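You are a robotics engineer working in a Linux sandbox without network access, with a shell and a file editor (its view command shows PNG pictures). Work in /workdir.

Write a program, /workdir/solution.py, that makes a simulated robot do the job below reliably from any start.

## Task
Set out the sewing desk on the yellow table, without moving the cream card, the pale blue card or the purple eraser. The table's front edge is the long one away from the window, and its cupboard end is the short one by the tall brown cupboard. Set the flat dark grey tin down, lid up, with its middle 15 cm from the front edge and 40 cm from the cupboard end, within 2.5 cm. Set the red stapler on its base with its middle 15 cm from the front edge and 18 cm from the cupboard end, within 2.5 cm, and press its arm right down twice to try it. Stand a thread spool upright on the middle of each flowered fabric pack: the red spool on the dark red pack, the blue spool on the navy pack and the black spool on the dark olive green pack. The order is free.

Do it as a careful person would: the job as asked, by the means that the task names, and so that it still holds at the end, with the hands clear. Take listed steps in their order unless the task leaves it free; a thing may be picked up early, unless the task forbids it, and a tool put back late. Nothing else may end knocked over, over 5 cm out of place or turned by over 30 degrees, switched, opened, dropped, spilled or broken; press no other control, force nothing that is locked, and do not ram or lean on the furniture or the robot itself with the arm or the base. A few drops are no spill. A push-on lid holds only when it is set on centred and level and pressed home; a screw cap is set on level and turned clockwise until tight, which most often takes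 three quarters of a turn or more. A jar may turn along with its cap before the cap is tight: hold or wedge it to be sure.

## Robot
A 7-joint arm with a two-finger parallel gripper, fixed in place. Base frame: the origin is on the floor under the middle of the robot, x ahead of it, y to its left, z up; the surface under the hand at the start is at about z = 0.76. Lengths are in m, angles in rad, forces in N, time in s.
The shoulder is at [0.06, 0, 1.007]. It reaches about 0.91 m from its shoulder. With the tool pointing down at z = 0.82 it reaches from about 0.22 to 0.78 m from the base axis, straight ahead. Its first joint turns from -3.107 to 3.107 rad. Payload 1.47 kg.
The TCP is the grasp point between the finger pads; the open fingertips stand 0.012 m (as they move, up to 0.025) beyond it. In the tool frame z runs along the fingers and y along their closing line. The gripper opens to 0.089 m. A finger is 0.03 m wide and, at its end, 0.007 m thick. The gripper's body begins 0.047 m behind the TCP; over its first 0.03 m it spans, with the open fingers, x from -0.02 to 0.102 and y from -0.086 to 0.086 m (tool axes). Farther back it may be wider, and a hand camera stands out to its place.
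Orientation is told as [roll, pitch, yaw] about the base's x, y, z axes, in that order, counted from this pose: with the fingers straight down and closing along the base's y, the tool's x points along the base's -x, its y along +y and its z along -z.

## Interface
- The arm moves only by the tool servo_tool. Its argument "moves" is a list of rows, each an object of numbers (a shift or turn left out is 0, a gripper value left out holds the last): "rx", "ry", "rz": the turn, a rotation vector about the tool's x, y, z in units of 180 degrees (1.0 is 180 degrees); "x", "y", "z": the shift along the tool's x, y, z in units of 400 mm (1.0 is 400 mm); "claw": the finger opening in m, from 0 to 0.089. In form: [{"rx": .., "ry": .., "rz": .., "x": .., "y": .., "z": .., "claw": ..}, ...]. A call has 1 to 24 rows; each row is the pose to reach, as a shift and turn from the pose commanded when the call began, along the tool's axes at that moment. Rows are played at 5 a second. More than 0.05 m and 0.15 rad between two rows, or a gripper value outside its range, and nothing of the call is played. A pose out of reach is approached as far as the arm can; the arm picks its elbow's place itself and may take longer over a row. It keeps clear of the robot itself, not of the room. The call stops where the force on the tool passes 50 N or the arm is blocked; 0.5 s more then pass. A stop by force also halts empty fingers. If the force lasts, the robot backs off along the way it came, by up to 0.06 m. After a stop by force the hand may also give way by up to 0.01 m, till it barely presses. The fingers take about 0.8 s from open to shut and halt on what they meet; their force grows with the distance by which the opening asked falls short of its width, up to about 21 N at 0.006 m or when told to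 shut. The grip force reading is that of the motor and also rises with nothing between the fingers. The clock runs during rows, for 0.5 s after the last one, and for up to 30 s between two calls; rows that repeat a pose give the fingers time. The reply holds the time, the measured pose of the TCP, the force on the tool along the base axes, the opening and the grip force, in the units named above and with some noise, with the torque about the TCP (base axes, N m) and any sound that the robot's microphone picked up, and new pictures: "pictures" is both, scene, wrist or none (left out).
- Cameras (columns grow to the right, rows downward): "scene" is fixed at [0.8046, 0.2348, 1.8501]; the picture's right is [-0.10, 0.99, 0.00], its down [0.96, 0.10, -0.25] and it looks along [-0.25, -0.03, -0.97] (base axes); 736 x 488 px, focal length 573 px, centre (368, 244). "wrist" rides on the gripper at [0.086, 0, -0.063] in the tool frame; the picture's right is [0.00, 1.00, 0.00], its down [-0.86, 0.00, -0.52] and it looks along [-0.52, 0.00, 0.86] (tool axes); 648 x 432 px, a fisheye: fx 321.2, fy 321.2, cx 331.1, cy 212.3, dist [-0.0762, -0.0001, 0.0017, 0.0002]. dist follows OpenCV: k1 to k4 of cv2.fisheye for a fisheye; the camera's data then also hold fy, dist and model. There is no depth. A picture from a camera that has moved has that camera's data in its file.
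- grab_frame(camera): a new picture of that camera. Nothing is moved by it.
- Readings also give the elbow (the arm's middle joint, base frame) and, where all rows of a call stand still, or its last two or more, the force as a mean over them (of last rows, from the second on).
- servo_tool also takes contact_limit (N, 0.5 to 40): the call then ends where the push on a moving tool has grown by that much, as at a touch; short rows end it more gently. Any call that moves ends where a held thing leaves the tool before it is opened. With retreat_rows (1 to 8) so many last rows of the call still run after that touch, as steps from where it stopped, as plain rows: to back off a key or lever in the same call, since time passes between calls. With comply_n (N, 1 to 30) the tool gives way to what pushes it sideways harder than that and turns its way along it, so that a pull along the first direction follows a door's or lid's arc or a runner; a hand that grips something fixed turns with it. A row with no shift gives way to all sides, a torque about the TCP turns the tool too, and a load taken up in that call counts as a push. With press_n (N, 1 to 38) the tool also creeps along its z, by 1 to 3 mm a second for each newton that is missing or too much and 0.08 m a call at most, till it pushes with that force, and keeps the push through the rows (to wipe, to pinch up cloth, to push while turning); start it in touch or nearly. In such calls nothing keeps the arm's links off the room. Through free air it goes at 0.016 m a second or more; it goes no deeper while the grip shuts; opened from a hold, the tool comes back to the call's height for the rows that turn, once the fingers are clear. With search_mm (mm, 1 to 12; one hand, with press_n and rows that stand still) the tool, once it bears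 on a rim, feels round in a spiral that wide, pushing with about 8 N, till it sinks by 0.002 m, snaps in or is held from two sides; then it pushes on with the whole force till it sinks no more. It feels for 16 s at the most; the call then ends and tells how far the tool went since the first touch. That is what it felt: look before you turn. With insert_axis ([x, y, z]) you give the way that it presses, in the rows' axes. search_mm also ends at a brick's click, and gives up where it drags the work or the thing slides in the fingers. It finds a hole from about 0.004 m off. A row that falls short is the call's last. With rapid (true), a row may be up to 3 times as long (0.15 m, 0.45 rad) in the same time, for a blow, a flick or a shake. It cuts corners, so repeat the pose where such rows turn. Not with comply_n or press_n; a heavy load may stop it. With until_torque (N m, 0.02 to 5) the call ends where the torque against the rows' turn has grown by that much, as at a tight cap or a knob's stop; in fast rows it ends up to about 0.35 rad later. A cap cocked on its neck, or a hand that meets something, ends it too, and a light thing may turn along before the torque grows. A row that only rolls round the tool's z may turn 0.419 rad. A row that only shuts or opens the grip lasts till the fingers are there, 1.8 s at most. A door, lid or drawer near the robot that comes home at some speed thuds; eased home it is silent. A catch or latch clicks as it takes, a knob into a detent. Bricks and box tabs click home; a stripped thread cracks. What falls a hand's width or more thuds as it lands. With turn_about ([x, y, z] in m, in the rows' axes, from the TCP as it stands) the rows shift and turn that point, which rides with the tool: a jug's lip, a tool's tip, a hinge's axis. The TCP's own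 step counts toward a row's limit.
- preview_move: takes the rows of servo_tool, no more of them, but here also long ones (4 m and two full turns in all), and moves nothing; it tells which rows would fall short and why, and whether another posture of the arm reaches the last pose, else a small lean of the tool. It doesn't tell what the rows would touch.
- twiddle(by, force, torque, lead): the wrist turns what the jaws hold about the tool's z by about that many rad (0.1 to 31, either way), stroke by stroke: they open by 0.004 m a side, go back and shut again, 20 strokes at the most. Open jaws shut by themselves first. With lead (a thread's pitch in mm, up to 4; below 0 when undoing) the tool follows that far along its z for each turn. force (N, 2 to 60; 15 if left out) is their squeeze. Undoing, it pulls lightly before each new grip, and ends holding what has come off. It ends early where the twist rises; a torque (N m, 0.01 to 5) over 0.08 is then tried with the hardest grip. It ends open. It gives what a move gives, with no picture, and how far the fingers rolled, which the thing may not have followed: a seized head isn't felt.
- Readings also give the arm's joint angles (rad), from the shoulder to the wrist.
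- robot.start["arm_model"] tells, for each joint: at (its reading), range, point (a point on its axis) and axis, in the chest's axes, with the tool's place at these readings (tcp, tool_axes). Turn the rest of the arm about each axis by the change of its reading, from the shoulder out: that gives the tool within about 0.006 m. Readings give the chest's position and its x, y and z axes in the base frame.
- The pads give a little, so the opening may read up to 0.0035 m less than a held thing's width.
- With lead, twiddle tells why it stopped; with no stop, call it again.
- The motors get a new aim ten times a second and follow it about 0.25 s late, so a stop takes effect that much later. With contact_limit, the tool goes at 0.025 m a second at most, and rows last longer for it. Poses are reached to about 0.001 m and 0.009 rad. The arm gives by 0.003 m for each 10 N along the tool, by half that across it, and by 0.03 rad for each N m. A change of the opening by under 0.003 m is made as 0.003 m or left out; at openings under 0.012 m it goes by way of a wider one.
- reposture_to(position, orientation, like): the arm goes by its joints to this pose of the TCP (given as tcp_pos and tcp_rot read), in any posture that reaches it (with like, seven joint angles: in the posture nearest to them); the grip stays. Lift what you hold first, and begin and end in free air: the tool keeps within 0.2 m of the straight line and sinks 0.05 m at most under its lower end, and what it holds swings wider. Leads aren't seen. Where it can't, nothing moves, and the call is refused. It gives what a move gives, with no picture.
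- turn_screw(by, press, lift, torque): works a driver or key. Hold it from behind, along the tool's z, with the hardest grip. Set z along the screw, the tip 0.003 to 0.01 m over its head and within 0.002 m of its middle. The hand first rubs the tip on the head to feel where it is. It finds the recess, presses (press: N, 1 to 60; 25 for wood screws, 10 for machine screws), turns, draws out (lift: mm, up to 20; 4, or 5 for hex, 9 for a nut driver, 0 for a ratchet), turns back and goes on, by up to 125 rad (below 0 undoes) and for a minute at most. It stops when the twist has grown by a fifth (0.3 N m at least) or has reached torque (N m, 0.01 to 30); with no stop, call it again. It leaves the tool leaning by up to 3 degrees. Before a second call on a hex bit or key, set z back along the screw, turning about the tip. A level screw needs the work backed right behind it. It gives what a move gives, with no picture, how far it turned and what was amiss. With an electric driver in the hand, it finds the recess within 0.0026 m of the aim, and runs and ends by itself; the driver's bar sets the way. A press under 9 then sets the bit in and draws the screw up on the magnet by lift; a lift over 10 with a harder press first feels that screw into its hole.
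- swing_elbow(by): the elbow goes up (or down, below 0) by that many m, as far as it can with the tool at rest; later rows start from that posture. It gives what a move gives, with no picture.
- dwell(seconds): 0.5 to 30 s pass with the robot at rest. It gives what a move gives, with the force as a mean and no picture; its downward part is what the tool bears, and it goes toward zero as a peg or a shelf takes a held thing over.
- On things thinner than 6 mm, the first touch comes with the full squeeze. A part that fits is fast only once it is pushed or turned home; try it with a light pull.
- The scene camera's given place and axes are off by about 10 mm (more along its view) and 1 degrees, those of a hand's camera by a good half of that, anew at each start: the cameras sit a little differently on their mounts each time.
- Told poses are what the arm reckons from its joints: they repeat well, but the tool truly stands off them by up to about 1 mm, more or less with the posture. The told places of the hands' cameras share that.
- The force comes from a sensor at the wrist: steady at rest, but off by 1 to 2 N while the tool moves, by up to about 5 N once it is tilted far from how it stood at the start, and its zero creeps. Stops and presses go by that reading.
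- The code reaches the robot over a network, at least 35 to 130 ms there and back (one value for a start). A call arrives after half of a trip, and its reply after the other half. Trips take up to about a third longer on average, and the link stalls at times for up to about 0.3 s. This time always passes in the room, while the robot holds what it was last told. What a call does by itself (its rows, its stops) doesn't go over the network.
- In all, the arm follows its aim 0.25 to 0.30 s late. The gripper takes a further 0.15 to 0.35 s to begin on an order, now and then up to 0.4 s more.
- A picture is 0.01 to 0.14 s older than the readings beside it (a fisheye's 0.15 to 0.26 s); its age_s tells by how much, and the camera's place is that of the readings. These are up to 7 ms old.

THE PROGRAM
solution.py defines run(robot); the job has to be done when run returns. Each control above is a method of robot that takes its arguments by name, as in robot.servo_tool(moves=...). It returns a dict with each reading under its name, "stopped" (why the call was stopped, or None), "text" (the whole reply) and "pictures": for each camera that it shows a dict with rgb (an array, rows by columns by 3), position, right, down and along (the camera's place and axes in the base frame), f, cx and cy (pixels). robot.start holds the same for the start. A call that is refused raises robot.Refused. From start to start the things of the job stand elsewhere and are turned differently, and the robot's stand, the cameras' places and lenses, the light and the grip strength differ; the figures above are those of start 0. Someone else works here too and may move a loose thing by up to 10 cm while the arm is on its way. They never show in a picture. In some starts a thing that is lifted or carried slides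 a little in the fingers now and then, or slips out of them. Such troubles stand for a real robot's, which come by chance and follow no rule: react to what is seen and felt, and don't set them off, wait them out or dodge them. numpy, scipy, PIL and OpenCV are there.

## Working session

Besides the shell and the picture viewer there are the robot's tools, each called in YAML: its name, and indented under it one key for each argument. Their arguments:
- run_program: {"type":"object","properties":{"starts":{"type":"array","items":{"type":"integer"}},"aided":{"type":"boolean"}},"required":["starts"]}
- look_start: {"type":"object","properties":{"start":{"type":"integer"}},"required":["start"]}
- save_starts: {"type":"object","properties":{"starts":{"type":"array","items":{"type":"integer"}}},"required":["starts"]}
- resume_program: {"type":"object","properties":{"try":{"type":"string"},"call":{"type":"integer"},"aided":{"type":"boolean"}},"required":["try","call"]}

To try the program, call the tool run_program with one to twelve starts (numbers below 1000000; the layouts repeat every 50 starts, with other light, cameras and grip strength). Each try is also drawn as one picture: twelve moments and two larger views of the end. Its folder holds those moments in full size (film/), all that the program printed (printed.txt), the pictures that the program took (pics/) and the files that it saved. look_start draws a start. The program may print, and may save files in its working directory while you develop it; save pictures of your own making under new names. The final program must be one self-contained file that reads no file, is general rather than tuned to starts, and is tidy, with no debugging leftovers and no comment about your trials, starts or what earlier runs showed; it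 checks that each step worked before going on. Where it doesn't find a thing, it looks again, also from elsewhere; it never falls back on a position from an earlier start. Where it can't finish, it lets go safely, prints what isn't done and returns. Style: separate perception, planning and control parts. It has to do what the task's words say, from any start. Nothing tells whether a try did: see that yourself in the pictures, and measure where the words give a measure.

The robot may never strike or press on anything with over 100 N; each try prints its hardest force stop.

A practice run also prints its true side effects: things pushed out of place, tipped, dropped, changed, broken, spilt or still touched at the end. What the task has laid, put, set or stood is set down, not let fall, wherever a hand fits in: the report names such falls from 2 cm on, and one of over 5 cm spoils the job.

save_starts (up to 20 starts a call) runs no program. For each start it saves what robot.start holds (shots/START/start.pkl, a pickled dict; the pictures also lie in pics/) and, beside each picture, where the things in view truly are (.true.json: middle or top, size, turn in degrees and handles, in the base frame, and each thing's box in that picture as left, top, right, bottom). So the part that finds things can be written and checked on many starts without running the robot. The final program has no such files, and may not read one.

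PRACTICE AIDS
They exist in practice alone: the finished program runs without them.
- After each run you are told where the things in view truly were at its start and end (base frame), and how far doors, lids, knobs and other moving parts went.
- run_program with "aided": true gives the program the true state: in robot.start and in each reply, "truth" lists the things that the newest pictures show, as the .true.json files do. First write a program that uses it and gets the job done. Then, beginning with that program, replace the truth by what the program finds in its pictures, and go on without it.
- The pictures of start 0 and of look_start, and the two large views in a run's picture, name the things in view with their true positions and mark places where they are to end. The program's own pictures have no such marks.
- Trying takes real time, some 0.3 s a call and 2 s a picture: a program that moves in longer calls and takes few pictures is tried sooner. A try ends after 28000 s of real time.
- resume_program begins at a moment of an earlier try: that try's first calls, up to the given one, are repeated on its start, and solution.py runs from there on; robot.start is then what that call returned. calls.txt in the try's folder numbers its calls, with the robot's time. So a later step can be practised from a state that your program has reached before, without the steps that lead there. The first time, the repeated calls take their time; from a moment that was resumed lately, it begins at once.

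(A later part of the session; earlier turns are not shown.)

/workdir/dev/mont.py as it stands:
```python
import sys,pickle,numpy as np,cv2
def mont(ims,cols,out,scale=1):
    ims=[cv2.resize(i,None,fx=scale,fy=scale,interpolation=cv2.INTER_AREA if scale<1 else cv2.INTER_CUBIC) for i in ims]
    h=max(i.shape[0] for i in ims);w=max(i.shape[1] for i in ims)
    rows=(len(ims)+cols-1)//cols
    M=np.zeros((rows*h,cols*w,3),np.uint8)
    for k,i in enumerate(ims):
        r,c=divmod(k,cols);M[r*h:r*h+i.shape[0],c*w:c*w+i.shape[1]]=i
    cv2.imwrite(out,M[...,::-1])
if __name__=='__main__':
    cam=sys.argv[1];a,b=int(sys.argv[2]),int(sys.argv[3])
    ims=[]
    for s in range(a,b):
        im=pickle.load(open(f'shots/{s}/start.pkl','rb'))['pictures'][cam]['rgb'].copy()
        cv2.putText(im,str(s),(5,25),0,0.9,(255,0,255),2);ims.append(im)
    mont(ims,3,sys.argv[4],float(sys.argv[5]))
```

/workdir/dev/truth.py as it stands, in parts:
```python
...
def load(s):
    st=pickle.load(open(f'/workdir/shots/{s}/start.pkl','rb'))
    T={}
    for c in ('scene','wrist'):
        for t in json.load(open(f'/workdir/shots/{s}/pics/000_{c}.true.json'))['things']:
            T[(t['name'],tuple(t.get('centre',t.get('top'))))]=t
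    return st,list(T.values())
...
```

```bash
cd /workdir; cat parts/b_view.py
```

```text
# ======================================================================================
# Perception: pictures, the table and the cameras' true mounting
# ======================================================================================

CLOTH_TINT = np.array([-0.135, -0.77])      # log(G/R) and log(B/G) of the cloth in white light
SHADES = HIDDEN, CLOTH, WHITE, GREY, DIM, RED, PINK, BLUE, PURPLE, OTHER, MAROON = range(11)
CLOTH_OVERHANG = 0.0025                     # the hem stands this far out from the front edge
WORK_U, WORK_V = (-0.04, 0.72), (-0.04, 1.12)


def tint_of(rgb):
    logs = np.log(rgb + 2.0)
    return np.stack([logs[..., 1] - logs[..., 0], logs[..., 2] - logs[..., 1]], -1)


def shades_of(tint, light, clipped):
    """Sorts pixels by their tint and by their light, which is about 1.15 on the cloth."""
    green, blue = tint[..., 0], tint[..., 1]
    off_green, off_blue = np.abs(green - CLOTH_TINT[0]), np.abs(blue - CLOTH_TINT[1])
    neutral = (-0.15 < green) & (green < 0.08) & (-0.27 < blue) & (blue < 0.1)
    red, pink = green < 0.4 * np.minimum(blue, 0) - 0.3, (green < -0.1) & (blue > -0.25)
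    rules = {
        CLOTH: (off_green < np.where(clipped, 0.16, 0.075)) & (off_blue < 0.32) & (light > 0.52),
        WHITE: neutral & (light > 0.85),
        GREY: neutral,
        PURPLE: (green < -0.1) & (blue > 0.2),
        BLUE: (green > -0.1) & (blue > 0.08) & (light < 0.9),
        MAROON: (red | pink) & (light < 0.62),
        RED: red,
        PINK: pink,
        DIM: (green > -0.35) & (light <= 0.52),
    }
    return np.select(list(rules.values()), list(rules), OTHER).astype(np.uint8)


def disc(radius):
    return cv2.getStructuringElement(cv2.MORPH_ELLIPSE, (2 * radius + 1,) * 2)


def morph(mask, operation, radius):
    return cv2.morphologyEx(mask.astype(np.uint8), operation, disc(radius)) > 0


class View:
    """A picture with its camera model, its colours balanced and scaled on the cloth."""

    def __init__(self, picture, mount_error=np.zeros(6)):
        self.told_place = np.array(picture["position"], float)
        left, _, right = np.linalg.svd(np.array([picture[k] for k in ("right", "down", "along")], float).T)
        self.told_axes = left @ right
        self.focal = np.array([picture["f"], picture.get("fy", picture["f"])], float)
        self.centre = np.array([picture["cx"], picture["cy"]], float)
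        self.fisheye = picture.get("model") == "fisheye"
        self.distortion = np.append(np.asarray(picture["dist"], float)[::-1], 1.0) if self.fisheye else None
        self.remount(mount_error)
        self._balance(np.asarray(picture["rgb"], np.float32))

    def remount(self, error):
        self.place = self.told_place + self.told_axes @ error[:3]
        self.axes = self.told_axes @ turn(error[3:])

    def _balance(self, rgb):
        smooth = cv2.GaussianBlur(rgb, (0, 0), 0.8)
        tint = tint_of(smooth)
        cloth_tint, cloth = CLOTH_TINT, np.ones(rgb.shape[:2], bool)
        for spread in ((0.25, 0.3), (0.1, 0.2), (0.05, 0.15)):
            near = (np.abs(tint - cloth_tint) < spread).all(-1) & (smooth[..., 1] > 50)
            if near.sum() > 500:
                cloth, cloth_tint = near, np.median(tint[near], axis=0)
        cast = cloth_tint - CLOTH_TINT
        gains = np.exp([cast[0], 0.0, -cast[1]]) / np.median(smooth[..., 1][cloth])
        self.colour = (rgb * gains).astype(np.float32)
        self.shades = shades_of(tint - cast, (smooth * gains).max(-1), smooth[..., 0] > 245)
        self.size = np.array(rgb.shape[1::-1])
        if self.fisheye:
            rows, cols = np.indices(rgb.shape[:2])
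            self.shades[np.hypot(cols - self.centre[0], rows - self.centre[1]) > 0.97 * self.focal[0]] = HIDDEN

    @property
    def cloth(self):
        return self.shades == CLOTH

    def hide(self, points, margin=3):
        """Marks what lies behind the convex hull of the points as not seen."""
        hull = cv2.convexHull(np.round(self.project(points)).astype(np.int32))
        cv2.fillConvexPoly(self.shades, hull, HIDDEN)
        cv2.polylines(self.shades, [hull], True, HIDDEN, 2 * margin)

    def hide_robot(self, tool, opening, elbow):
        for part in finger_parts(opening):
            self.hide(tool.to_base(part), 8 if self.fisheye else 3)
        if self.fisheye:
            self.shades[int(self.centre[1] + 0.56 * self.focal[1]):] = HIDDEN
            return
        ball = 0.075 * unit(block((-1, 0, 1), (-1, 0, 1), (-1, 0, 1)))
        joints = [SHOULDER, elbow, tool.to_base([0, 0, -0.25]), tool.to_base([0.02, 0, -0.09])]
        for a, b in zip(joints, joints[1:]):
            self.hide(np.vstack([a + ball, b + ball]))

    def project(self, points):
        local = (points - self.place) @ self.axes
        if not self.fisheye:
            return self.centre + self.focal * local[..., :2] / np.maximum(local[..., 2:], 1e-3)
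        radius = np.hypot(local[..., 0], local[..., 1]) + 1e-12
        angle = np.arctan2(radius, local[..., 2])
        bent = angle * np.polyval(self.distortion, np.minimum(angle, 1.6) ** 2)
        return self.centre + self.focal * local[..., :2] * (bent / radius)[..., None]

    def rays(self, pixels):
        flat = (np.asarray(pixels, float) - self.centre) / self.focal
        if not self.fisheye:
            return unit(np.concatenate([flat, np.ones_like(flat[..., :1])], -1)) @ self.axes.T
        bent = np.linalg.norm(flat, axis=-1, keepdims=True) + 1e-12
        angle = bent
        for _ in range(6):
            angle = bent / np.polyval(self.distortion, angle ** 2)
        return np.concatenate([flat * np.sin(angle) / bent, np.cos(angle)], -1) @ self.axes.T

    def ground(self, pixels, z=TABLE_Z):
        rays = self.rays(pixels)
        return self.place + rays * ((z - self.place[2]) / np.minimum(rays[..., 2:], -0.05))

    def sample(self, image, points):
        """Values of `image` where the points show; zero outside the picture."""
        pixels = self.project(points).astype(np.float32)
        rows = pixels.reshape(-1, pixels.shape[-2], 2)
        values = cv2.remap(image.astype(np.float32, copy=False), rows, None, cv2.INTER_LINEAR)
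        return values.reshape(pixels.shape[:-1] + image.shape[2:])

    def shades_at(self, points):
        pixels = self.project(points).astype(np.float32)
        rows = pixels.reshape(-1, pixels.shape[-2], 2)
        return cv2.remap(self.shades, rows, None, cv2.INTER_NEAREST).reshape(pixels.shape[:-1])

    def steepness(self, points):
        """Sine of the angle at which the camera looks down on the points."""
        return unit(self.place - points)[..., 2]


def outline_of_cloth(view):
    """Points on the table's plane where the cloth ends within the picture."""
    cloth = morph(view.cloth, cv2.MORPH_OPEN, 3)
    contours = cv2.findContours(cloth.astype(np.uint8), cv2.RETR_EXTERNAL, cv2.CHAIN_APPROX_NONE)[0]
    pixels = [c[:, 0] for c in contours if cv2.contourArea(c) > 0.02 * cloth.size]
    if not pixels:
        return np.empty((0, 3))
    pixels = np.concatenate(pixels)
    points = view.ground(pixels[((pixels > 2) & (pixels < view.size - 3)).all(1)])
    return points[view.steepness(points) > 0.55]


def find_table(views):
    """The front edge is the straight bound of the cloth that faces the robot; seen from
    there, the cupboard end is the bound to the right. None if either doesn't show."""
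    points = np.concatenate([outline_of_cloth(view) for view in views])
    if len(points) < 200:
        return None

    def bound(angle):
        depth = points @ direction(angle)
        counts, edges = np.histogram(depth, depth.min() + np.arange(0, 0.08, 0.004))
        counts = np.convolve(counts, [1, 1, 1], "same")
        return edges[counts.argmax()] + 0.002, counts.max()

    fits = [(angle, *bound(angle), *bound(angle + np.pi / 2)) for angle in np.radians(np.arange(-90, 90, 0.5))]
    fits = [fit for fit in fits if fit[1] > 0.05 and fit[2] > 80 and fit[4] > 30]
    if not fits:
        return None
    angle, front, _, end, _ = max(fits, key=lambda fit: fit[2] + fit[4])
    return Table(front * direction(angle) + end * direction(angle + np.pi / 2) + TABLE_Z * UP, angle)


def edge_points(view, table, across):
    """Places (u, v) on the front edge (across=0) or the cupboard end (across=1)."""
    along = np.arange(0.05, (0.95, 0.32)[across], 0.004)
    offsets = np.arange(-0.035, 0.035, 0.0005)
    uvh = np.zeros((len(along), len(offsets), 3))
    uvh[..., across], uvh[..., 1 - across] = offsets, along[:, None]
    points = table.to_base(uvh)
    cloth = view.sample(view.cloth, points) > 0.5
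    light = view.sample(view.colour[..., 1], points)
    inward = table.from_base(view.place)[across]
    found = []
    for row, steep in enumerate(view.steepness(points[:, len(offsets) // 2])):
        first = cloth[row].argmax()
        if steep < 0.7 or inward < 0 or not 12 < first < len(offsets) - 24 or not cloth[row, first:first + 24].all():
            continue
        profile = light[row, first - 12:first + 12]
        outer, inner = profile[:4].mean(), profile[-6:].mean()
        if outer > 0.6 * inner:
            continue
        rise = np.clip((profile - outer) / (inner - outer), 0, 1)
        place = np.empty(2)
        place[across], place[1 - across] = offsets[first + 12] - 0.0005 * (rise.sum() + 0.5), along[row]
        found.append(place)
    return np.reshape(found, (-1, 2))


def refine_table(table, views):
    """Fits the two edges to calibrated close views. None if they show too little of one."""
    front, end = (np.concatenate([edge_points(view, table, k) for view in views]) for k in (0, 1))
    if len(front) < 60 or len(end) < 20:
        return None

    def misfit(x):
        return np.concatenate([front[:, 0] + x[2] * front[:, 1] - x[0], end[:, 1] - x[2] * end[:, 0] - x[1]])

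    u, v, angle = least_squares(misfit, [np.median(front[:, 0]), np.median(end[:, 1]), 0.0],
                                loss="soft_l1", f_scale=0.0005).x
    return Table(table.to_base([u + CLOTH_OVERHANG, v, 0.0]), table.angle + angle)


def weave_matches(views, table, reach):
    """Pixel pairs that show the same spot of the cloth's weave in two views."""
    step, half = 0.0015, 16
    grid = table.grid(WORK_U, WORK_V, step)
    weaves, bare = [], []
    for view in views:
        light = np.log(view.sample(view.colour[..., :2].sum(-1), grid) + 0.05)
        weaves.append(cv2.GaussianBlur(light, (0, 0), 1.0) - cv2.GaussianBlur(light, (0, 0), 4.0))
        cloth = view.sample(view.cloth, grid) * (view.steepness(grid) > 0.62)
        bare.append(cv2.blur(cloth.astype(np.float32), (2 * half + 8,) * 2) > 0.98)

    def peak(a, b, c):
        return 0.5 * (a - c) / (a - 2 * b + c - 1e-9)

    matches, wide = [], half + reach
    spots = list(itertools.product(*(range(wide, n - wide - 1, 24) for n in grid.shape[:2])))
    for i, j in itertools.combinations(range(len(views)), 2):
        here, there = [], []
        for a, b in spots:
            if not (bare[i][a, b] and bare[j][a, b]):
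                continue
            scores = cv2.matchTemplate(weaves[j][a - wide:a + wide + 1, b - wide:b + wide + 1],
                                       weaves[i][a - half:a + half + 1, b - half:b + half + 1], cv2.TM_CCOEFF_NORMED)
            row, col = np.unravel_index(scores.argmax(), scores.shape)
            if scores[row, col] > 0.55 and 0 < min(row, col) and max(row, col) < 2 * reach:
                shift = [row - reach + peak(*scores[row - 1:row + 2, col]),
                         col - reach + peak(*scores[row, col - 1:col + 2]), 0.0]
                here.append(grid[a, b])
                there.append(grid[a, b] + step * np.array(shift) @ table.axes)
        if here:
            matches.append((i, j, views[i].project(np.array(here)), views[j].project(np.array(there))))
    return matches


def calibrate(views, table):
    """Finds how both cameras truly sit, so that all views agree on the cloth, and corrects the views."""
    errors = np.zeros(12)
    likely = np.array([0.006] * 3 + [0.01] * 3 + [0.012] * 3 + [0.02] * 3)

    def remount(x):
        for view in views:
            view.remount(x[:6] if view.fisheye else x[6:])

    for reach in (26, 5):
        matches = weave_matches(views, table, reach)

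        def misfit(x):
            remount(x)
            return np.concatenate([1000 * (views[i].ground(a) - views[j].ground(b))[:, :2].ravel()
                                   for i, j, a, b in matches] + [x / likely])

        errors = least_squares(misfit, errors, loss="soft_l1", f_scale=0.5, x_scale=0.01).x
        remount(errors)
    return {"wrist": errors[:6], "scene": errors[6:]}
```

```bash
cd /workdir; cat parts/c_things.py; cat dev/lib.py
```

```text
# ======================================================================================
# Perception: the things, found by laying their shapes over the pictures
# ======================================================================================

SPOOL_RADIUS, SPOOL_HEIGHT = 0.014, 0.043
FOUND = 0.26            # the agreement from which a fit is believed


def oblong(x_range, y_range):
    return block(x_range, y_range, [0])[[0, 1, 3, 2], :2]


def circle(radius):
    return np.array([radius * direction(angle)[:2] for angle in np.linspace(0, 2 * np.pi, 16, endpoint=False)])


def prism(outline, *heights):
    """Points round a convex outline at the given heights, close enough to follow a fisheye's curves."""
    outline = np.asarray(outline, float)
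    rim = np.vstack([np.linspace(a, b, int(gap(a, b) / 0.03) + 1, endpoint=False)
                     for a, b in zip(outline, np.roll(outline, -1, axis=0))])
    return np.vstack([np.column_stack([rim, np.full(len(rim), z)]) for z in heights])


@dataclass(frozen=True)
class Part:
    """A convex piece of a shape, with the shades that it shows and those that it may show."""
    points: np.ndarray
    weight: float
    shows: tuple
    may_show: tuple = ()

    @property
    def main(self):
        return self.weight >= 0.3 and bool(self.shows)

    @cached_property
    def liking(self):
        liking = np.full(len(SHADES), -1.0)
        liking[[HIDDEN, *self.may_show]], liking[list(self.shows)] = 0.0, 1.0
        return liking


def all_but(*shades):
    return tuple(shade for shade in SHADES if shade not in shades)


def surround(points, margin, weight=0.35):
    """The band round a thing, where the cloth should show again."""
    return Part(points + margin * np.sign(points - points.mean(0)) * [1, 1, 0], weight, (CLOTH,), (OTHER, WHITE))


@dataclass(frozen=True, eq=False)
class Shape:
    """The surround, then the parts from the lowest up, about the middle of the foot; x is the long way."""
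    name: str
    parts: list
    top: float
    turns: float = 2 * np.pi
    lying: bool = False

    @cached_property
    def points(self):
        return np.vstack([part.points for part in self.parts[1:]])

    @cached_property
    def extent(self):
        """Half the length, half the width and the height that the thing may take up."""
        return np.abs(self.points).max(0) + (0.012 if "pack" in self.name else 0.001)


def tin_shape():
    tin = np.vstack([prism(oblong((-0.06, 0.06), (-0.0285, 0.0285)), 0.0),
                     prism(oblong((-0.063, 0.063), (-0.032, 0.032)), 0.024, 0.033)])
    return Shape("tin", [surround(tin, 0.009, 0.5), Part(tin, 0.5, (GREY, DIM), (WHITE, OTHER))], 0.033, np.pi)


def stapler_shape():
    """The head, which is the higher end, is at +x."""
    sections = [(0.065, 0.014, 0.043, 0.055), (0.05, 0.0175, 0.041, 0.054),
                (0.0, 0.0175, 0.034, 0.051), (-0.07, 0.014, 0.025, 0.0405)]
    arm = np.vstack([block([x], (-half, half), (low, high)) for x, half, low, high in sections])
    base = prism(oblong((-0.074, 0.074), (-0.018, 0.018)), 0.0, 0.008)
    return Shape("stapler", [surround(np.vstack([base, arm]), 0.008, 0.2),
                             Part(np.vstack([base, arm]), 0.25, (GREY, DIM), all_but(RED)),
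                             Part(arm, 0.55, (RED, PINK, MAROON), (WHITE, GREY))], 0.048)


def eraser_shape():
    rubber = prism(oblong((-0.03, 0.03), (-0.01, 0.01)), 0.0, 0.012)
    sleeve = prism(oblong((-0.03, 0.009), (-0.01, 0.01)), 0.0, 0.012)
    return Shape("eraser", [surround(rubber, 0.008, 0.2),
                            Part(rubber, 0.25, (WHITE,), (GREY, OTHER, PINK)),
                            Part(sleeve, 0.55, (PURPLE,), (PINK, WHITE, GREY, RED, MAROON, OTHER))], 0.012)


def spool_shapes(name, thread):
    """A spool that stands and one that lies."""
    def drum(radius, *heights):
        return prism(circle(radius), *heights)

    def laid(points):
        return np.column_stack([points[:, 2] - SPOOL_HEIGHT / 2, points[:, 1], points[:, 0] + SPOOL_RADIUS])

    foot, head = drum(0.0135, 0.0, 0.003), drum(0.0135, 0.04, SPOOL_HEIGHT)
    pale, dull, not_white = (OTHER, PINK), (OTHER, GREY, DIM), all_but(WHITE)
    standing = [Part(drum(0.021, SPOOL_HEIGHT), 0.5, (), not_white),
                Part(foot, 0.05, (WHITE, GREY), (*pale, DIM)),
                Part(drum(0.0115, 0.003, 0.04), 0.35, thread, dull),
                Part(head, 0.5, (WHITE,), (*pale, GREY)),
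                Part(drum(0.0025, SPOOL_HEIGHT), 0.1, all_but(HIDDEN, CLOTH, WHITE), (WHITE,))]
    lying = [Part(laid(drum(0.021, -0.008, 0.051)), 0.5, (), not_white),
             Part(laid(foot), 0.25, (WHITE,), pale), Part(laid(head), 0.25, (WHITE,), pale),
             Part(laid(drum(0.0115, 0.007, 0.036)), 0.5, thread, dull)]
    return [Shape(name, standing, SPOOL_HEIGHT, 0.0), Shape(name, lying, SPOOL_RADIUS, np.pi, lying=True)]


def pack_shape(name, outline, label, shade):
    """The folded fabric and the price label, in mm from the middle of the clear sleeve."""
    fabric = prism(np.array(outline) / 1000, 0.008)
    return Shape(name, [surround(fabric, 0.008, 0.3),
                        Part(fabric, 0.55, (shade,), all_but(CLOTH)),
                        Part(prism(oblong(*label) / 1000, 0.008), 0.15, (WHITE,), (OTHER, GREY, BLUE, PINK))], 0.008)


SHAPES = {
    "tin": [tin_shape()],
    "stapler": [stapler_shape()],
    "eraser": [eraser_shape()],
    "red spool": spool_shapes("red spool", (RED, MAROON)),
    "blue spool": spool_shapes("blue spool", (BLUE,)),
    "black spool": spool_shapes("black spool", (DIM, GREY)),
    "red pack": [pack_shape("red pack", [(-50, 63), (33, 58), (45, -66), (-43, -65)],
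                            ((-23, 6), (24, 52)), MAROON)],
    "navy pack": [pack_shape("navy pack", [(-60, 57), (54, 58), (66, -42), (63, -74), (-45, -62), (-59, -9)],
                             ((-39, -9), (27, 46)), BLUE)],
    "olive pack": [pack_shape("olive pack", [(-57, 9), (6, 29), (58, 25), (56, -62), (-44, -62)],
                              ((-33, -5), (-27, -4)), DIM)],
}


@dataclass(frozen=True)
class Thing:
    """A shape at a place, which is the middle of its foot."""
    shape: Shape
    place: np.ndarray
    yaw: float = 0.0

    def to_base(self, points):
        cos, sin = np.cos(self.yaw), np.sin(self.yaw)
        return self.place + np.asarray(points, float) @ np.array([[cos, sin, 0], [-sin, cos, 0], [0, 0, 1]])

    @property
    def points(self):
        return self.to_base(self.shape.points)

    def distance(self, points):
        """How far the points are from the box round the thing; below 0 inside it."""
        offsets = np.asarray(points) - self.place
        along, across = offsets @ direction(self.yaw), offsets @ direction(self.yaw + np.pi / 2)
        beyond = np.stack([np.abs(along), np.abs(across), offsets[..., 2]], -1) - self.shape.extent
        return np.linalg.norm(np.maximum(beyond, 0), axis=-1) + np.minimum(beyond.max(-1), 0)

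    def shifted(self, change):
        return Thing(self.shape, self.place + change[:3], self.yaw + change[3])


def overlay(thing, view):
    """Counts, part by part, the pixels of each shade that the thing would cover."""
    parts = thing.shape.parts
    pixels = view.project(thing.to_base(np.vstack([part.points for part in parts]))).clip(-300, 1100)
    low, high = np.floor(pixels.min(0)).astype(int), np.ceil(pixels.max(0)).astype(int) + 1
    canvas = np.zeros((high - low)[::-1], np.uint8)
    corners = np.round((pixels - low) * 16).astype(np.int32)
    for number, piece in enumerate(np.split(corners, np.cumsum([len(part.points) for part in parts])[:-1]), 1):
        cv2.fillConvexPoly(canvas, cv2.convexHull(piece), number * len(SHADES), shift=4)
    first, last = np.clip(low, 0, view.size), np.clip(high, 0, view.size)
    (x0, y0), (x1, y1) = first - low, last - low
    if (last > first).all():
        canvas[y0:y1, x0:x1] += view.shades[first[1]:last[1], first[0]:last[0]]
    counts = np.bincount(canvas.ravel(), minlength=(len(parts) + 1) * len(SHADES))
    return counts.reshape(-1, len(SHADES))[1:]


def seen_share(thing, view):
    if view.steepness(thing.place) < 0.45 and gap(view.place, thing.place) > 0.15:
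        return 0.0
    counts = overlay(thing, view)[1:].sum(0)
    return 1.0 - counts[HIDDEN] / max(counts.sum(), 1)


def coverage(thing, views):
    return sum(counts / max(counts.sum(), 1) for counts in (overlay(thing, view) for view in views)) / len(views)


def likeness(thing, views):
    """A measure that is highest where the thing lies right over its pictures."""
    return sum(part.weight * part.liking @ counts / (counts.sum() + 0.002)
               for part, counts in zip(thing.shape.parts, coverage(thing, views)))


def agreement(thing, views):
    """How well the pictures bear the thing out, from -1 to 1: the weighted mean over the parts
    that are seen, but not much more than the worst of the main parts."""
    mean, weights, worst = 0.0, 1e-6, 1.0
    for part, counts in zip(thing.shape.parts, coverage(thing, views)):
        seen = counts.sum() - counts[HIDDEN]
        if seen > (0.04 if part.main else 0.0):
            score = part.liking @ counts / seen
            mean += part.weight * score
            weights += part.weight * bool(part.shows)
            worst = min(worst, score) if part.main else worst
    return min(mean / weights, worst + 0.1)


def fit(thing, views, heights=None, least_seen=0.6):
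    """Shifts and turns the thing till it agrees best with the views that show it; `heights` is
    the range in which its foot may rise or sink. Returns it with its agreement."""
    views = [view for view in views if seen_share(thing, view) > least_seen]
    if not views:
        return thing, -1.0
    moves = [np.eye(4)[0], np.eye(4)[1]]
    if thing.shape.turns:
        moves.append(np.eye(4)[3] / np.abs(thing.shape.points[:, :2]).max())
    if heights:
        sight = np.mean([(view.place - thing.place) / (view.place - thing.place)[2] for view in views], axis=0)
        moves.append(np.append(sight, 0.0))
    best, step = likeness(thing, views), 0.004
    for _ in range(40):
        before = best
        for move, sign in itertools.product(moves, (1, -1)):
            trial = thing.shifted(sign * step * move)
            if heights and not heights[0] <= trial.place[2] <= heights[1]:
                continue
            score = likeness(trial, views)
            if score > best:
                thing, best = trial, score
        if best == before:
            step /= 2
            if step < 0.0004:
                break
    return thing, agreement(thing, views)


class Plan:
    """The table from above: how often the views show each shade at a spot and a height."""
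    STEP = 0.003

    def __init__(self, table, views):
        self.table, self.views, self.layers = table, views, {}

    def layer(self, height):
        if height not in self.layers:
            grid = self.table.grid(WORK_U, WORK_V, self.STEP, height)
            votes = sum(np.eye(len(SHADES), dtype=np.float32)[view.shades_at(grid) * (view.steepness(grid) > 0.5)]
                        for view in self.views)
            self.layers[height] = votes / (votes[..., 1:].sum(-1, keepdims=True) + 0.2)
        return self.layers[height]

    def spots(self):
        return self.table.grid(WORK_U, WORK_V, self.STEP)

    def on_cloth(self, shape):
        """Spots on the table with a fair share of bare cloth round such a shape."""
        width = int((2 * np.abs(shape.points[:, :2]).max() + 0.05) / self.STEP)
        inside = (self.table.from_base(self.spots())[..., :2] > 0).all(-1)
        return inside & (cv2.blur(self.layer(0.0)[..., CLOTH], (width, width)) > 0.2)

    def around(self, points, radius):
        near = np.zeros(self.spots().shape[:2], bool)
        for point in points:
            near |= np.linalg.norm((self.spots() - point)[..., :2], axis=-1) < radius
        return near

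    def proposals(self, shape, foot, region, count):
        """The places in the region and the turns at which the shape's view from above matches best."""
        layer = self.layer(round(foot + shape.top, 3))
        likes = [layer @ part.liking.astype(np.float32) for part in shape.parts]
        half = int(max(np.linalg.norm(part.points[:, :2], axis=1).max() for part in shape.parts) / self.STEP) + 1
        yaws = np.arange(0, shape.turns or 0.1, np.pi / 12)
        scores = np.zeros((len(yaws), *layer.shape[:2]), np.float32)
        for score, yaw in zip(scores, yaws):
            canvas = np.zeros((2 * half + 1,) * 2, np.uint8)
            for number, part in enumerate(shape.parts, 1):
                cells = Thing(shape, np.zeros(3), yaw).to_base(part.points)[:, 1::-1] / self.STEP + half
                cv2.fillConvexPoly(canvas, cv2.convexHull(np.round(cells).astype(np.int32)), number)
            worst = 1.0
            for number, (part, like) in enumerate(zip(shape.parts, likes), 1):
                kernel = np.float32(canvas == number)
                if kernel.sum() > 8:
                    match = cv2.filter2D(like, -1, kernel / kernel.sum(), borderType=cv2.BORDER_CONSTANT)
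                    score += part.weight * match
                    worst = np.minimum(worst, match) if part.main else worst
            score += np.minimum(worst, 0.25)
        best, found = np.where(region, scores.max(0), -9.0), []
        while len(found) < count and best.max() > -9.0:
            row, col = np.unravel_index(best.argmax(), best.shape)
            place = self.table.to_base([WORK_U[0] + row * self.STEP, WORK_V[0] + col * self.STEP, foot])
            found.append(Thing(shape, place, self.table.angle + yaws[scores[:, row, col].argmax()]))
            cv2.circle(best, (int(col), int(row)), 8, -9.0, -1)
        return found


def heights_of(shape):
    """The range of heights at which the foot of such a thing may rest."""
    if "spool" in shape.name:
        return TABLE_Z - 0.001, TABLE_Z + 0.03
    return (TABLE_Z - 0.004, TABLE_Z + 0.01) if "pack" in shape.name else None


def candidates(name, plan, supports=(), believed=None):
    """The best fits of a thing anywhere on the table, each with its agreement. A spool is also
    sought higher up, round the `supports`."""
    rough = [believed] if believed else []
    for shape in SHAPES[name]:
        if "spool" in name:
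            rough += plan.proposals(shape, 0.0, plan.on_cloth(shape), 5)
            rough += plan.proposals(shape, 0.014, plan.around(supports, 0.09), 5)
        else:
            rough += plan.proposals(shape, 0.0, plan.on_cloth(shape), 3)
    if name == "stapler":
        rough += [thing.shifted([0, 0, 0, np.pi]) for thing in rough]
    views = plan.views
    rough.sort(key=lambda thing: -agreement(thing, [v for v in views if seen_share(thing, v) > 0.6] or views))
    return [fit(thing, views, heights=heights_of(thing.shape)) for thing in rough[:4]]


def find_things(plan, believed, near=()):
    """All known things that the views show, by name. Each spot goes to the thing that fits it best.
    A spool may stand on a pack, or on anything flat `near` the given points."""
    found = {}

    def settle(names, supports=()):
        fits = [each for name in names for each in candidates(name, plan, supports, believed.get(name))]
        taken = []
        for thing, score in sorted(fits, key=lambda each: -each[1]):
            apart = all(gap(thing.place, other) > (0.02 if supports else 0.04) for other in taken)
            if score > FOUND and apart and thing.shape.name not in found:
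                found[thing.shape.name] = thing
                taken.append(thing.place)

    settle([name for name in SHAPES if "spool" not in name])
    packs = [thing.place for name, thing in found.items() if "pack" in name]
    settle([name for name in SHAPES if "spool" in name], [*packs, *near, plan.table.corner])
    return found


# ======================================================================================
# Perception: whatever else stands on the table
# ======================================================================================

def silhouette(points, view):
    mask = np.zeros(view.shades.shape, np.uint8)
    corners = np.round(view.project(points).clip(-300, 1100)).astype(np.int32)
    return cv2.fillConvexPoly(mask, cv2.convexHull(corners), 1) > 0


def clear_pixels(view, things):
    """Pixels that show the cloth or one of the known things, with nothing in front."""
    known, whole = np.zeros((2, *view.shades.shape), bool)
    for thing in things:
        if view.steepness(thing.place) > 0.3:
            outline = silhouette(thing.to_base(thing.shape.parts[0].points), view) | silhouette(thing.points, view)
            known |= outline
            if "pack" not in thing.shape.name and agreement(thing, [view]) > FOUND:
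                whole |= outline & (view.shades != HIDDEN)
    known = morph(known, cv2.MORPH_DILATE, 3)
    dark = np.isin(view.shades, (DIM, RED, MAROON, BLUE, PURPLE))
    clear = morph(view.cloth | whole | (known & dark), cv2.MORPH_OPEN, 2)
    patches, count = ndimage.label(~clear & (view.shades != HIDDEN))
    numbers = np.arange(count + 1)
    explained = (ndimage.mean(known, patches, numbers) > 0.6) | (np.bincount(patches.ravel()) < 40)
    explained[0] = False
    return clear | explained[patches]


class Clutter:
    """The space over the table through which no view sees clearly: all that is not a known thing."""
    STEP, HEIGHT, FLAT, OVERHANG = 0.008, 0.32, 0.012, 6

    def __init__(self, table, views, things):
        self.table = table
        clears = [clear_pixels(view, things) for view in views]
        floor = table.grid(WORK_U, WORK_V, self.STEP)
        self.covered = ~self._seen_through(views, clears, floor)
        self.covered[table.from_base(floor)[..., 0] < 0.004] = False
        flat = self._flat_patches(views, clears, floor)
        clears = [morph(clear, cv2.MORPH_ERODE, 3 if view.fisheye else 2) for view, clear in zip(views, clears)]
        standing = self.covered & ~flat
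        reach = morph(standing, cv2.MORPH_DILATE, self.OVERHANG)
        layers = []
        for height in np.arange(0, self.HEIGHT, self.STEP):
            held_up = ndimage.binary_dilation(standing, np.ones((3, 3))) & reach
            standing = held_up & ~self._seen_through(views, clears, floor + height * UP)
            layers.append(standing | (flat & (height <= self.FLAT)))
        self.filled = np.stack(layers, -1)
        self.distances = ndimage.distance_transform_edt(np.pad(~self.filled, [(0, 0), (0, 0), (0, 20)],
                                                               constant_values=True)) * self.STEP

    @staticmethod
    def _seen_through(views, clears, points):
        return np.any([view.sample(clear, points) > 0.5 for view, clear in zip(views, clears)], axis=0)

    def _flat_patches(self, views, clears, floor):
        """Patches, such as cards, that hide no cloth round them from any side. Marks them as clear."""
        patches, count = ndimage.label(self.covered)
        flat = np.zeros_like(self.covered)
        for patch in (patches == number for number in range(1, count + 1)):
            band = morph(patch, cv2.MORPH_DILATE, 3) & ~morph(self.covered, cv2.MORPH_DILATE, 1)
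            band = floor[band & (self.table.from_base(floor)[..., 0] > 0.004)][None]
            if not band.size or patch.sum() * self.STEP ** 2 > 0.035:
                continue
            shares = {}
            for index, (view, clear) in enumerate(zip(views, clears)):
                if (view.shades_at(band) != HIDDEN).mean() > 0.9 and view.steepness(band).mean() > 0.55:
                    shares[index] = view.sample(clear | (view.shades == HIDDEN), band).mean()
            if len(shares) >= 2 and np.percentile(list(shares.values()), 25) > 0.88:
                flat |= patch
                for index in (index for index, share in shares.items() if share > 0.88):
                    clears[index] |= silhouette(floor[morph(patch, cv2.MORPH_DILATE, 1)], views[index])
        return flat

    def distance(self, points):
        cells = (self.table.from_base(points) - [WORK_U[0], WORK_V[0], 0.0]) / self.STEP
        outside = np.maximum(-cells[..., 0], 0) * self.STEP
        return outside + ndimage.map_coordinates(self.distances, np.moveaxis(cells, -1, 0), order=1, mode="nearest")


@dataclass
class Scene:
    """What is believed to be on the table."""
    table: Table
    things: dict
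    clutter: Clutter

    def distance(self, points, but):
        """How far the points are from the nearest known thing, leaving out those named."""
        return np.min([np.ones(points.shape[:-1])]
                      + [thing.distance(points) for name, thing in self.things.items() if name not in but], axis=0)
import glob,pickle,sys,time,os
sys.path.insert(0,'/workdir/dev')
from mont import mont
def load_parts(g,names=None):
    for f in sorted(glob.glob('/workdir/parts/*.py')):
        if names is None or os.path.basename(f)[0] in names:
            exec(compile(open(f).read(),f,'exec'),g)
STARTS=[0,1,3,4,6,7,8,10,11,12,13,14]
def log(s,run='010'): return pickle.load(open(glob.glob(f'/workdir/runs/{run}_start{s}/**/log.pkl',recursive=True)[0],'rb'))
def setup(g,s,run='010'):
    import numpy as np
    L=log(s,run); err=pickle.load(open('/workdir/dev/cal.pkl','rb'))[s]
    tt=[t for l in L for t in l['truth'] if t['name']=='yellow table'][0]; an=np.radians(tt['yaw']+90)
    T=g['Table'](np.array(tt['top'])-0.16*g['direction'](an)-0.86*g['direction'](an+np.pi/2),an)
    def V(i):
        v=g['View'](L[i]['pic'],err[L[i]['cam']]); r=L[i].get('reading')
        if r: v.hide_robot(g['Pose'].read(r),r['gripper_width'],np.array(r['elbow']))
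        return v
    return L,T,V
PAL=[(255,0,255),(230,200,60),(255,255,255),(110,110,110),(50,60,10),(220,0,0),(255,150,170),(20,50,220),(140,0,200),(0,200,160),(110,0,20)]
def shadeim(v):
    import numpy as np
    return np.array(PAL,np.uint8)[v.shades]
```

```bash
cd /workdir; python3 - <<'E'
import pickle,numpy as np
d=pickle.load(open('runs/012_start1/trace.pkl','rb'))
for i,(n,o,k,r) in enumerate(d['calls']):
    if 148<r['t']<200: print(i,n,o,k,round(r['t'],1),r['tcp_pos'],r['tcp_rot'],np.round(r['joint angles'],2),r['stopped'], r['text'][:0])
print([r['text'] for n,o,k,r in d['calls'] if 153<r['t']<165][0])
E
```

```text
62 servo_tool {'contact_limit': 14.0} 21 149.5 [0.4275, -0.1811, 0.8301] [-0.003, -0.002, 2.868] [-2.78 -0.83  1.91  1.92 -2.24 -1.09  2.17] stopped in row 17: the force on the tool changed by as much as was asked; the commanded pose now lies on the row's line, as far along as the tool got 
63 servo_tool {} 6 151.3 [0.4267, -0.1806, 0.8498] [-0.004, 0.0, 2.876] [-2.75 -0.81  1.87  1.91 -2.27 -1.13  2.18] None 
64 servo_tool {} 6 153.1 [0.4267, -0.1805, 0.9022] [-0.004, 0.0, 2.876] [-2.71 -0.76  1.79  1.84 -2.35 -1.23  2.24] None 
65 servo_tool {} 24 162.0 [0.5101, 0.386, 0.9083] [0.0, 0.389, -1.292] [-2.43 -1.23  2.23  0.48 -1.91 -1.58  1.63] None 
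66 servo_tool {} 4 163.4 [0.5103, 0.3857, 0.9084] [0.0, 0.389, -1.292] [-2.43 -1.22  2.23  0.49 -1.91 -1.58  1.63] None 
67 servo_tool {} 3 164.6 [0.5103, 0.3858, 0.9084] [0.0, 0.389, -1.292] [-2.43 -1.22  2.23  0.49 -1.91 -1.58  1.63] None 
68 servo_tool {} 19 169.6 [0.3238, -0.1739, 1.0662] [0.002, 0.454, 2.847] [-1.57 -0.51  0.49  2.19 -2.53 -1.14  2.15] None 
69 servo_tool {} 6 171.4 [0.324, -0.1735, 1.066] [0.002, 0.454, 2.847] [-1.57 -0.51  0.49  2.19 -2.53 -1.14  2.15] None 
70 servo_tool {} 12 174.7 [0.5606, -0.0085, 1.1223] [0.001, 0.539, -3.138] [-2.17 -0.46  1.62  1.44 -2.41 -1.19  2.6 ] None 
71 servo_tool {} 11 176.8 [0.6965, 0.0062, 1.1112] [0.003, 0.642, 3.079] [-2.93 -0.95  1.82  0.41 -1.96 -1.4   2.98] None 
72 servo_tool {} 10 178.8 [0.6846, 0.1577, 1.0725] [-0.004, 0.586, -2.934] [-2.69 -1.03  1.69  0.45 -1.78 -1.43  2.91] None 
73 servo_tool {} 13 180.9 [0.6024, 0.3622, 1.0616] [0.007, 0.593, -2.571] [-2.33 -1.06  1.62  0.5  -1.71 -1.42  2.87] None 
74 servo_tool {} 16 185.1 [0.4046, 0.2531, 1.061] [0.004, 0.209, -1.242] [-1.83 -0.59  1.83  1.44 -2.37 -1.6   1.27] None 
75 servo_tool {} 24 189.5 [0.3971, 0.1827, 1.0652] [-0.007, 0.133, 2.869] [-1.59 -0.94  1.18  1.71 -2.25 -1.66  3.05] None 
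t: 153.1
tcp_pos: [0.4267, -0.1805, 0.9022]
tcp_rot: [-0.004, 0.0, 2.876]
ft_force: [0.0, -0.3, -0.4]
mean force: [-0.19, -0.16, -0.24]
wrist_torque: [0.04, 0.0, -0.01]
gripper_width: 0.0
finger_force: 22.8
joint angles: [-2.71, -0.757, 1.789, 1.836, -2.347, -1.232, 2.238]
elbow: [0.2721, 0.0409, 1.2119]
joints allow a turn about the tool's z of: [1.047, -5.585]
chest position: [-0.0001, 0.0, 1.0069]
chest axes: [[1.0, 0.0, 0.0], [0.0, 1.0, 0.0], [0.0, 0.0, 1.0]]
```

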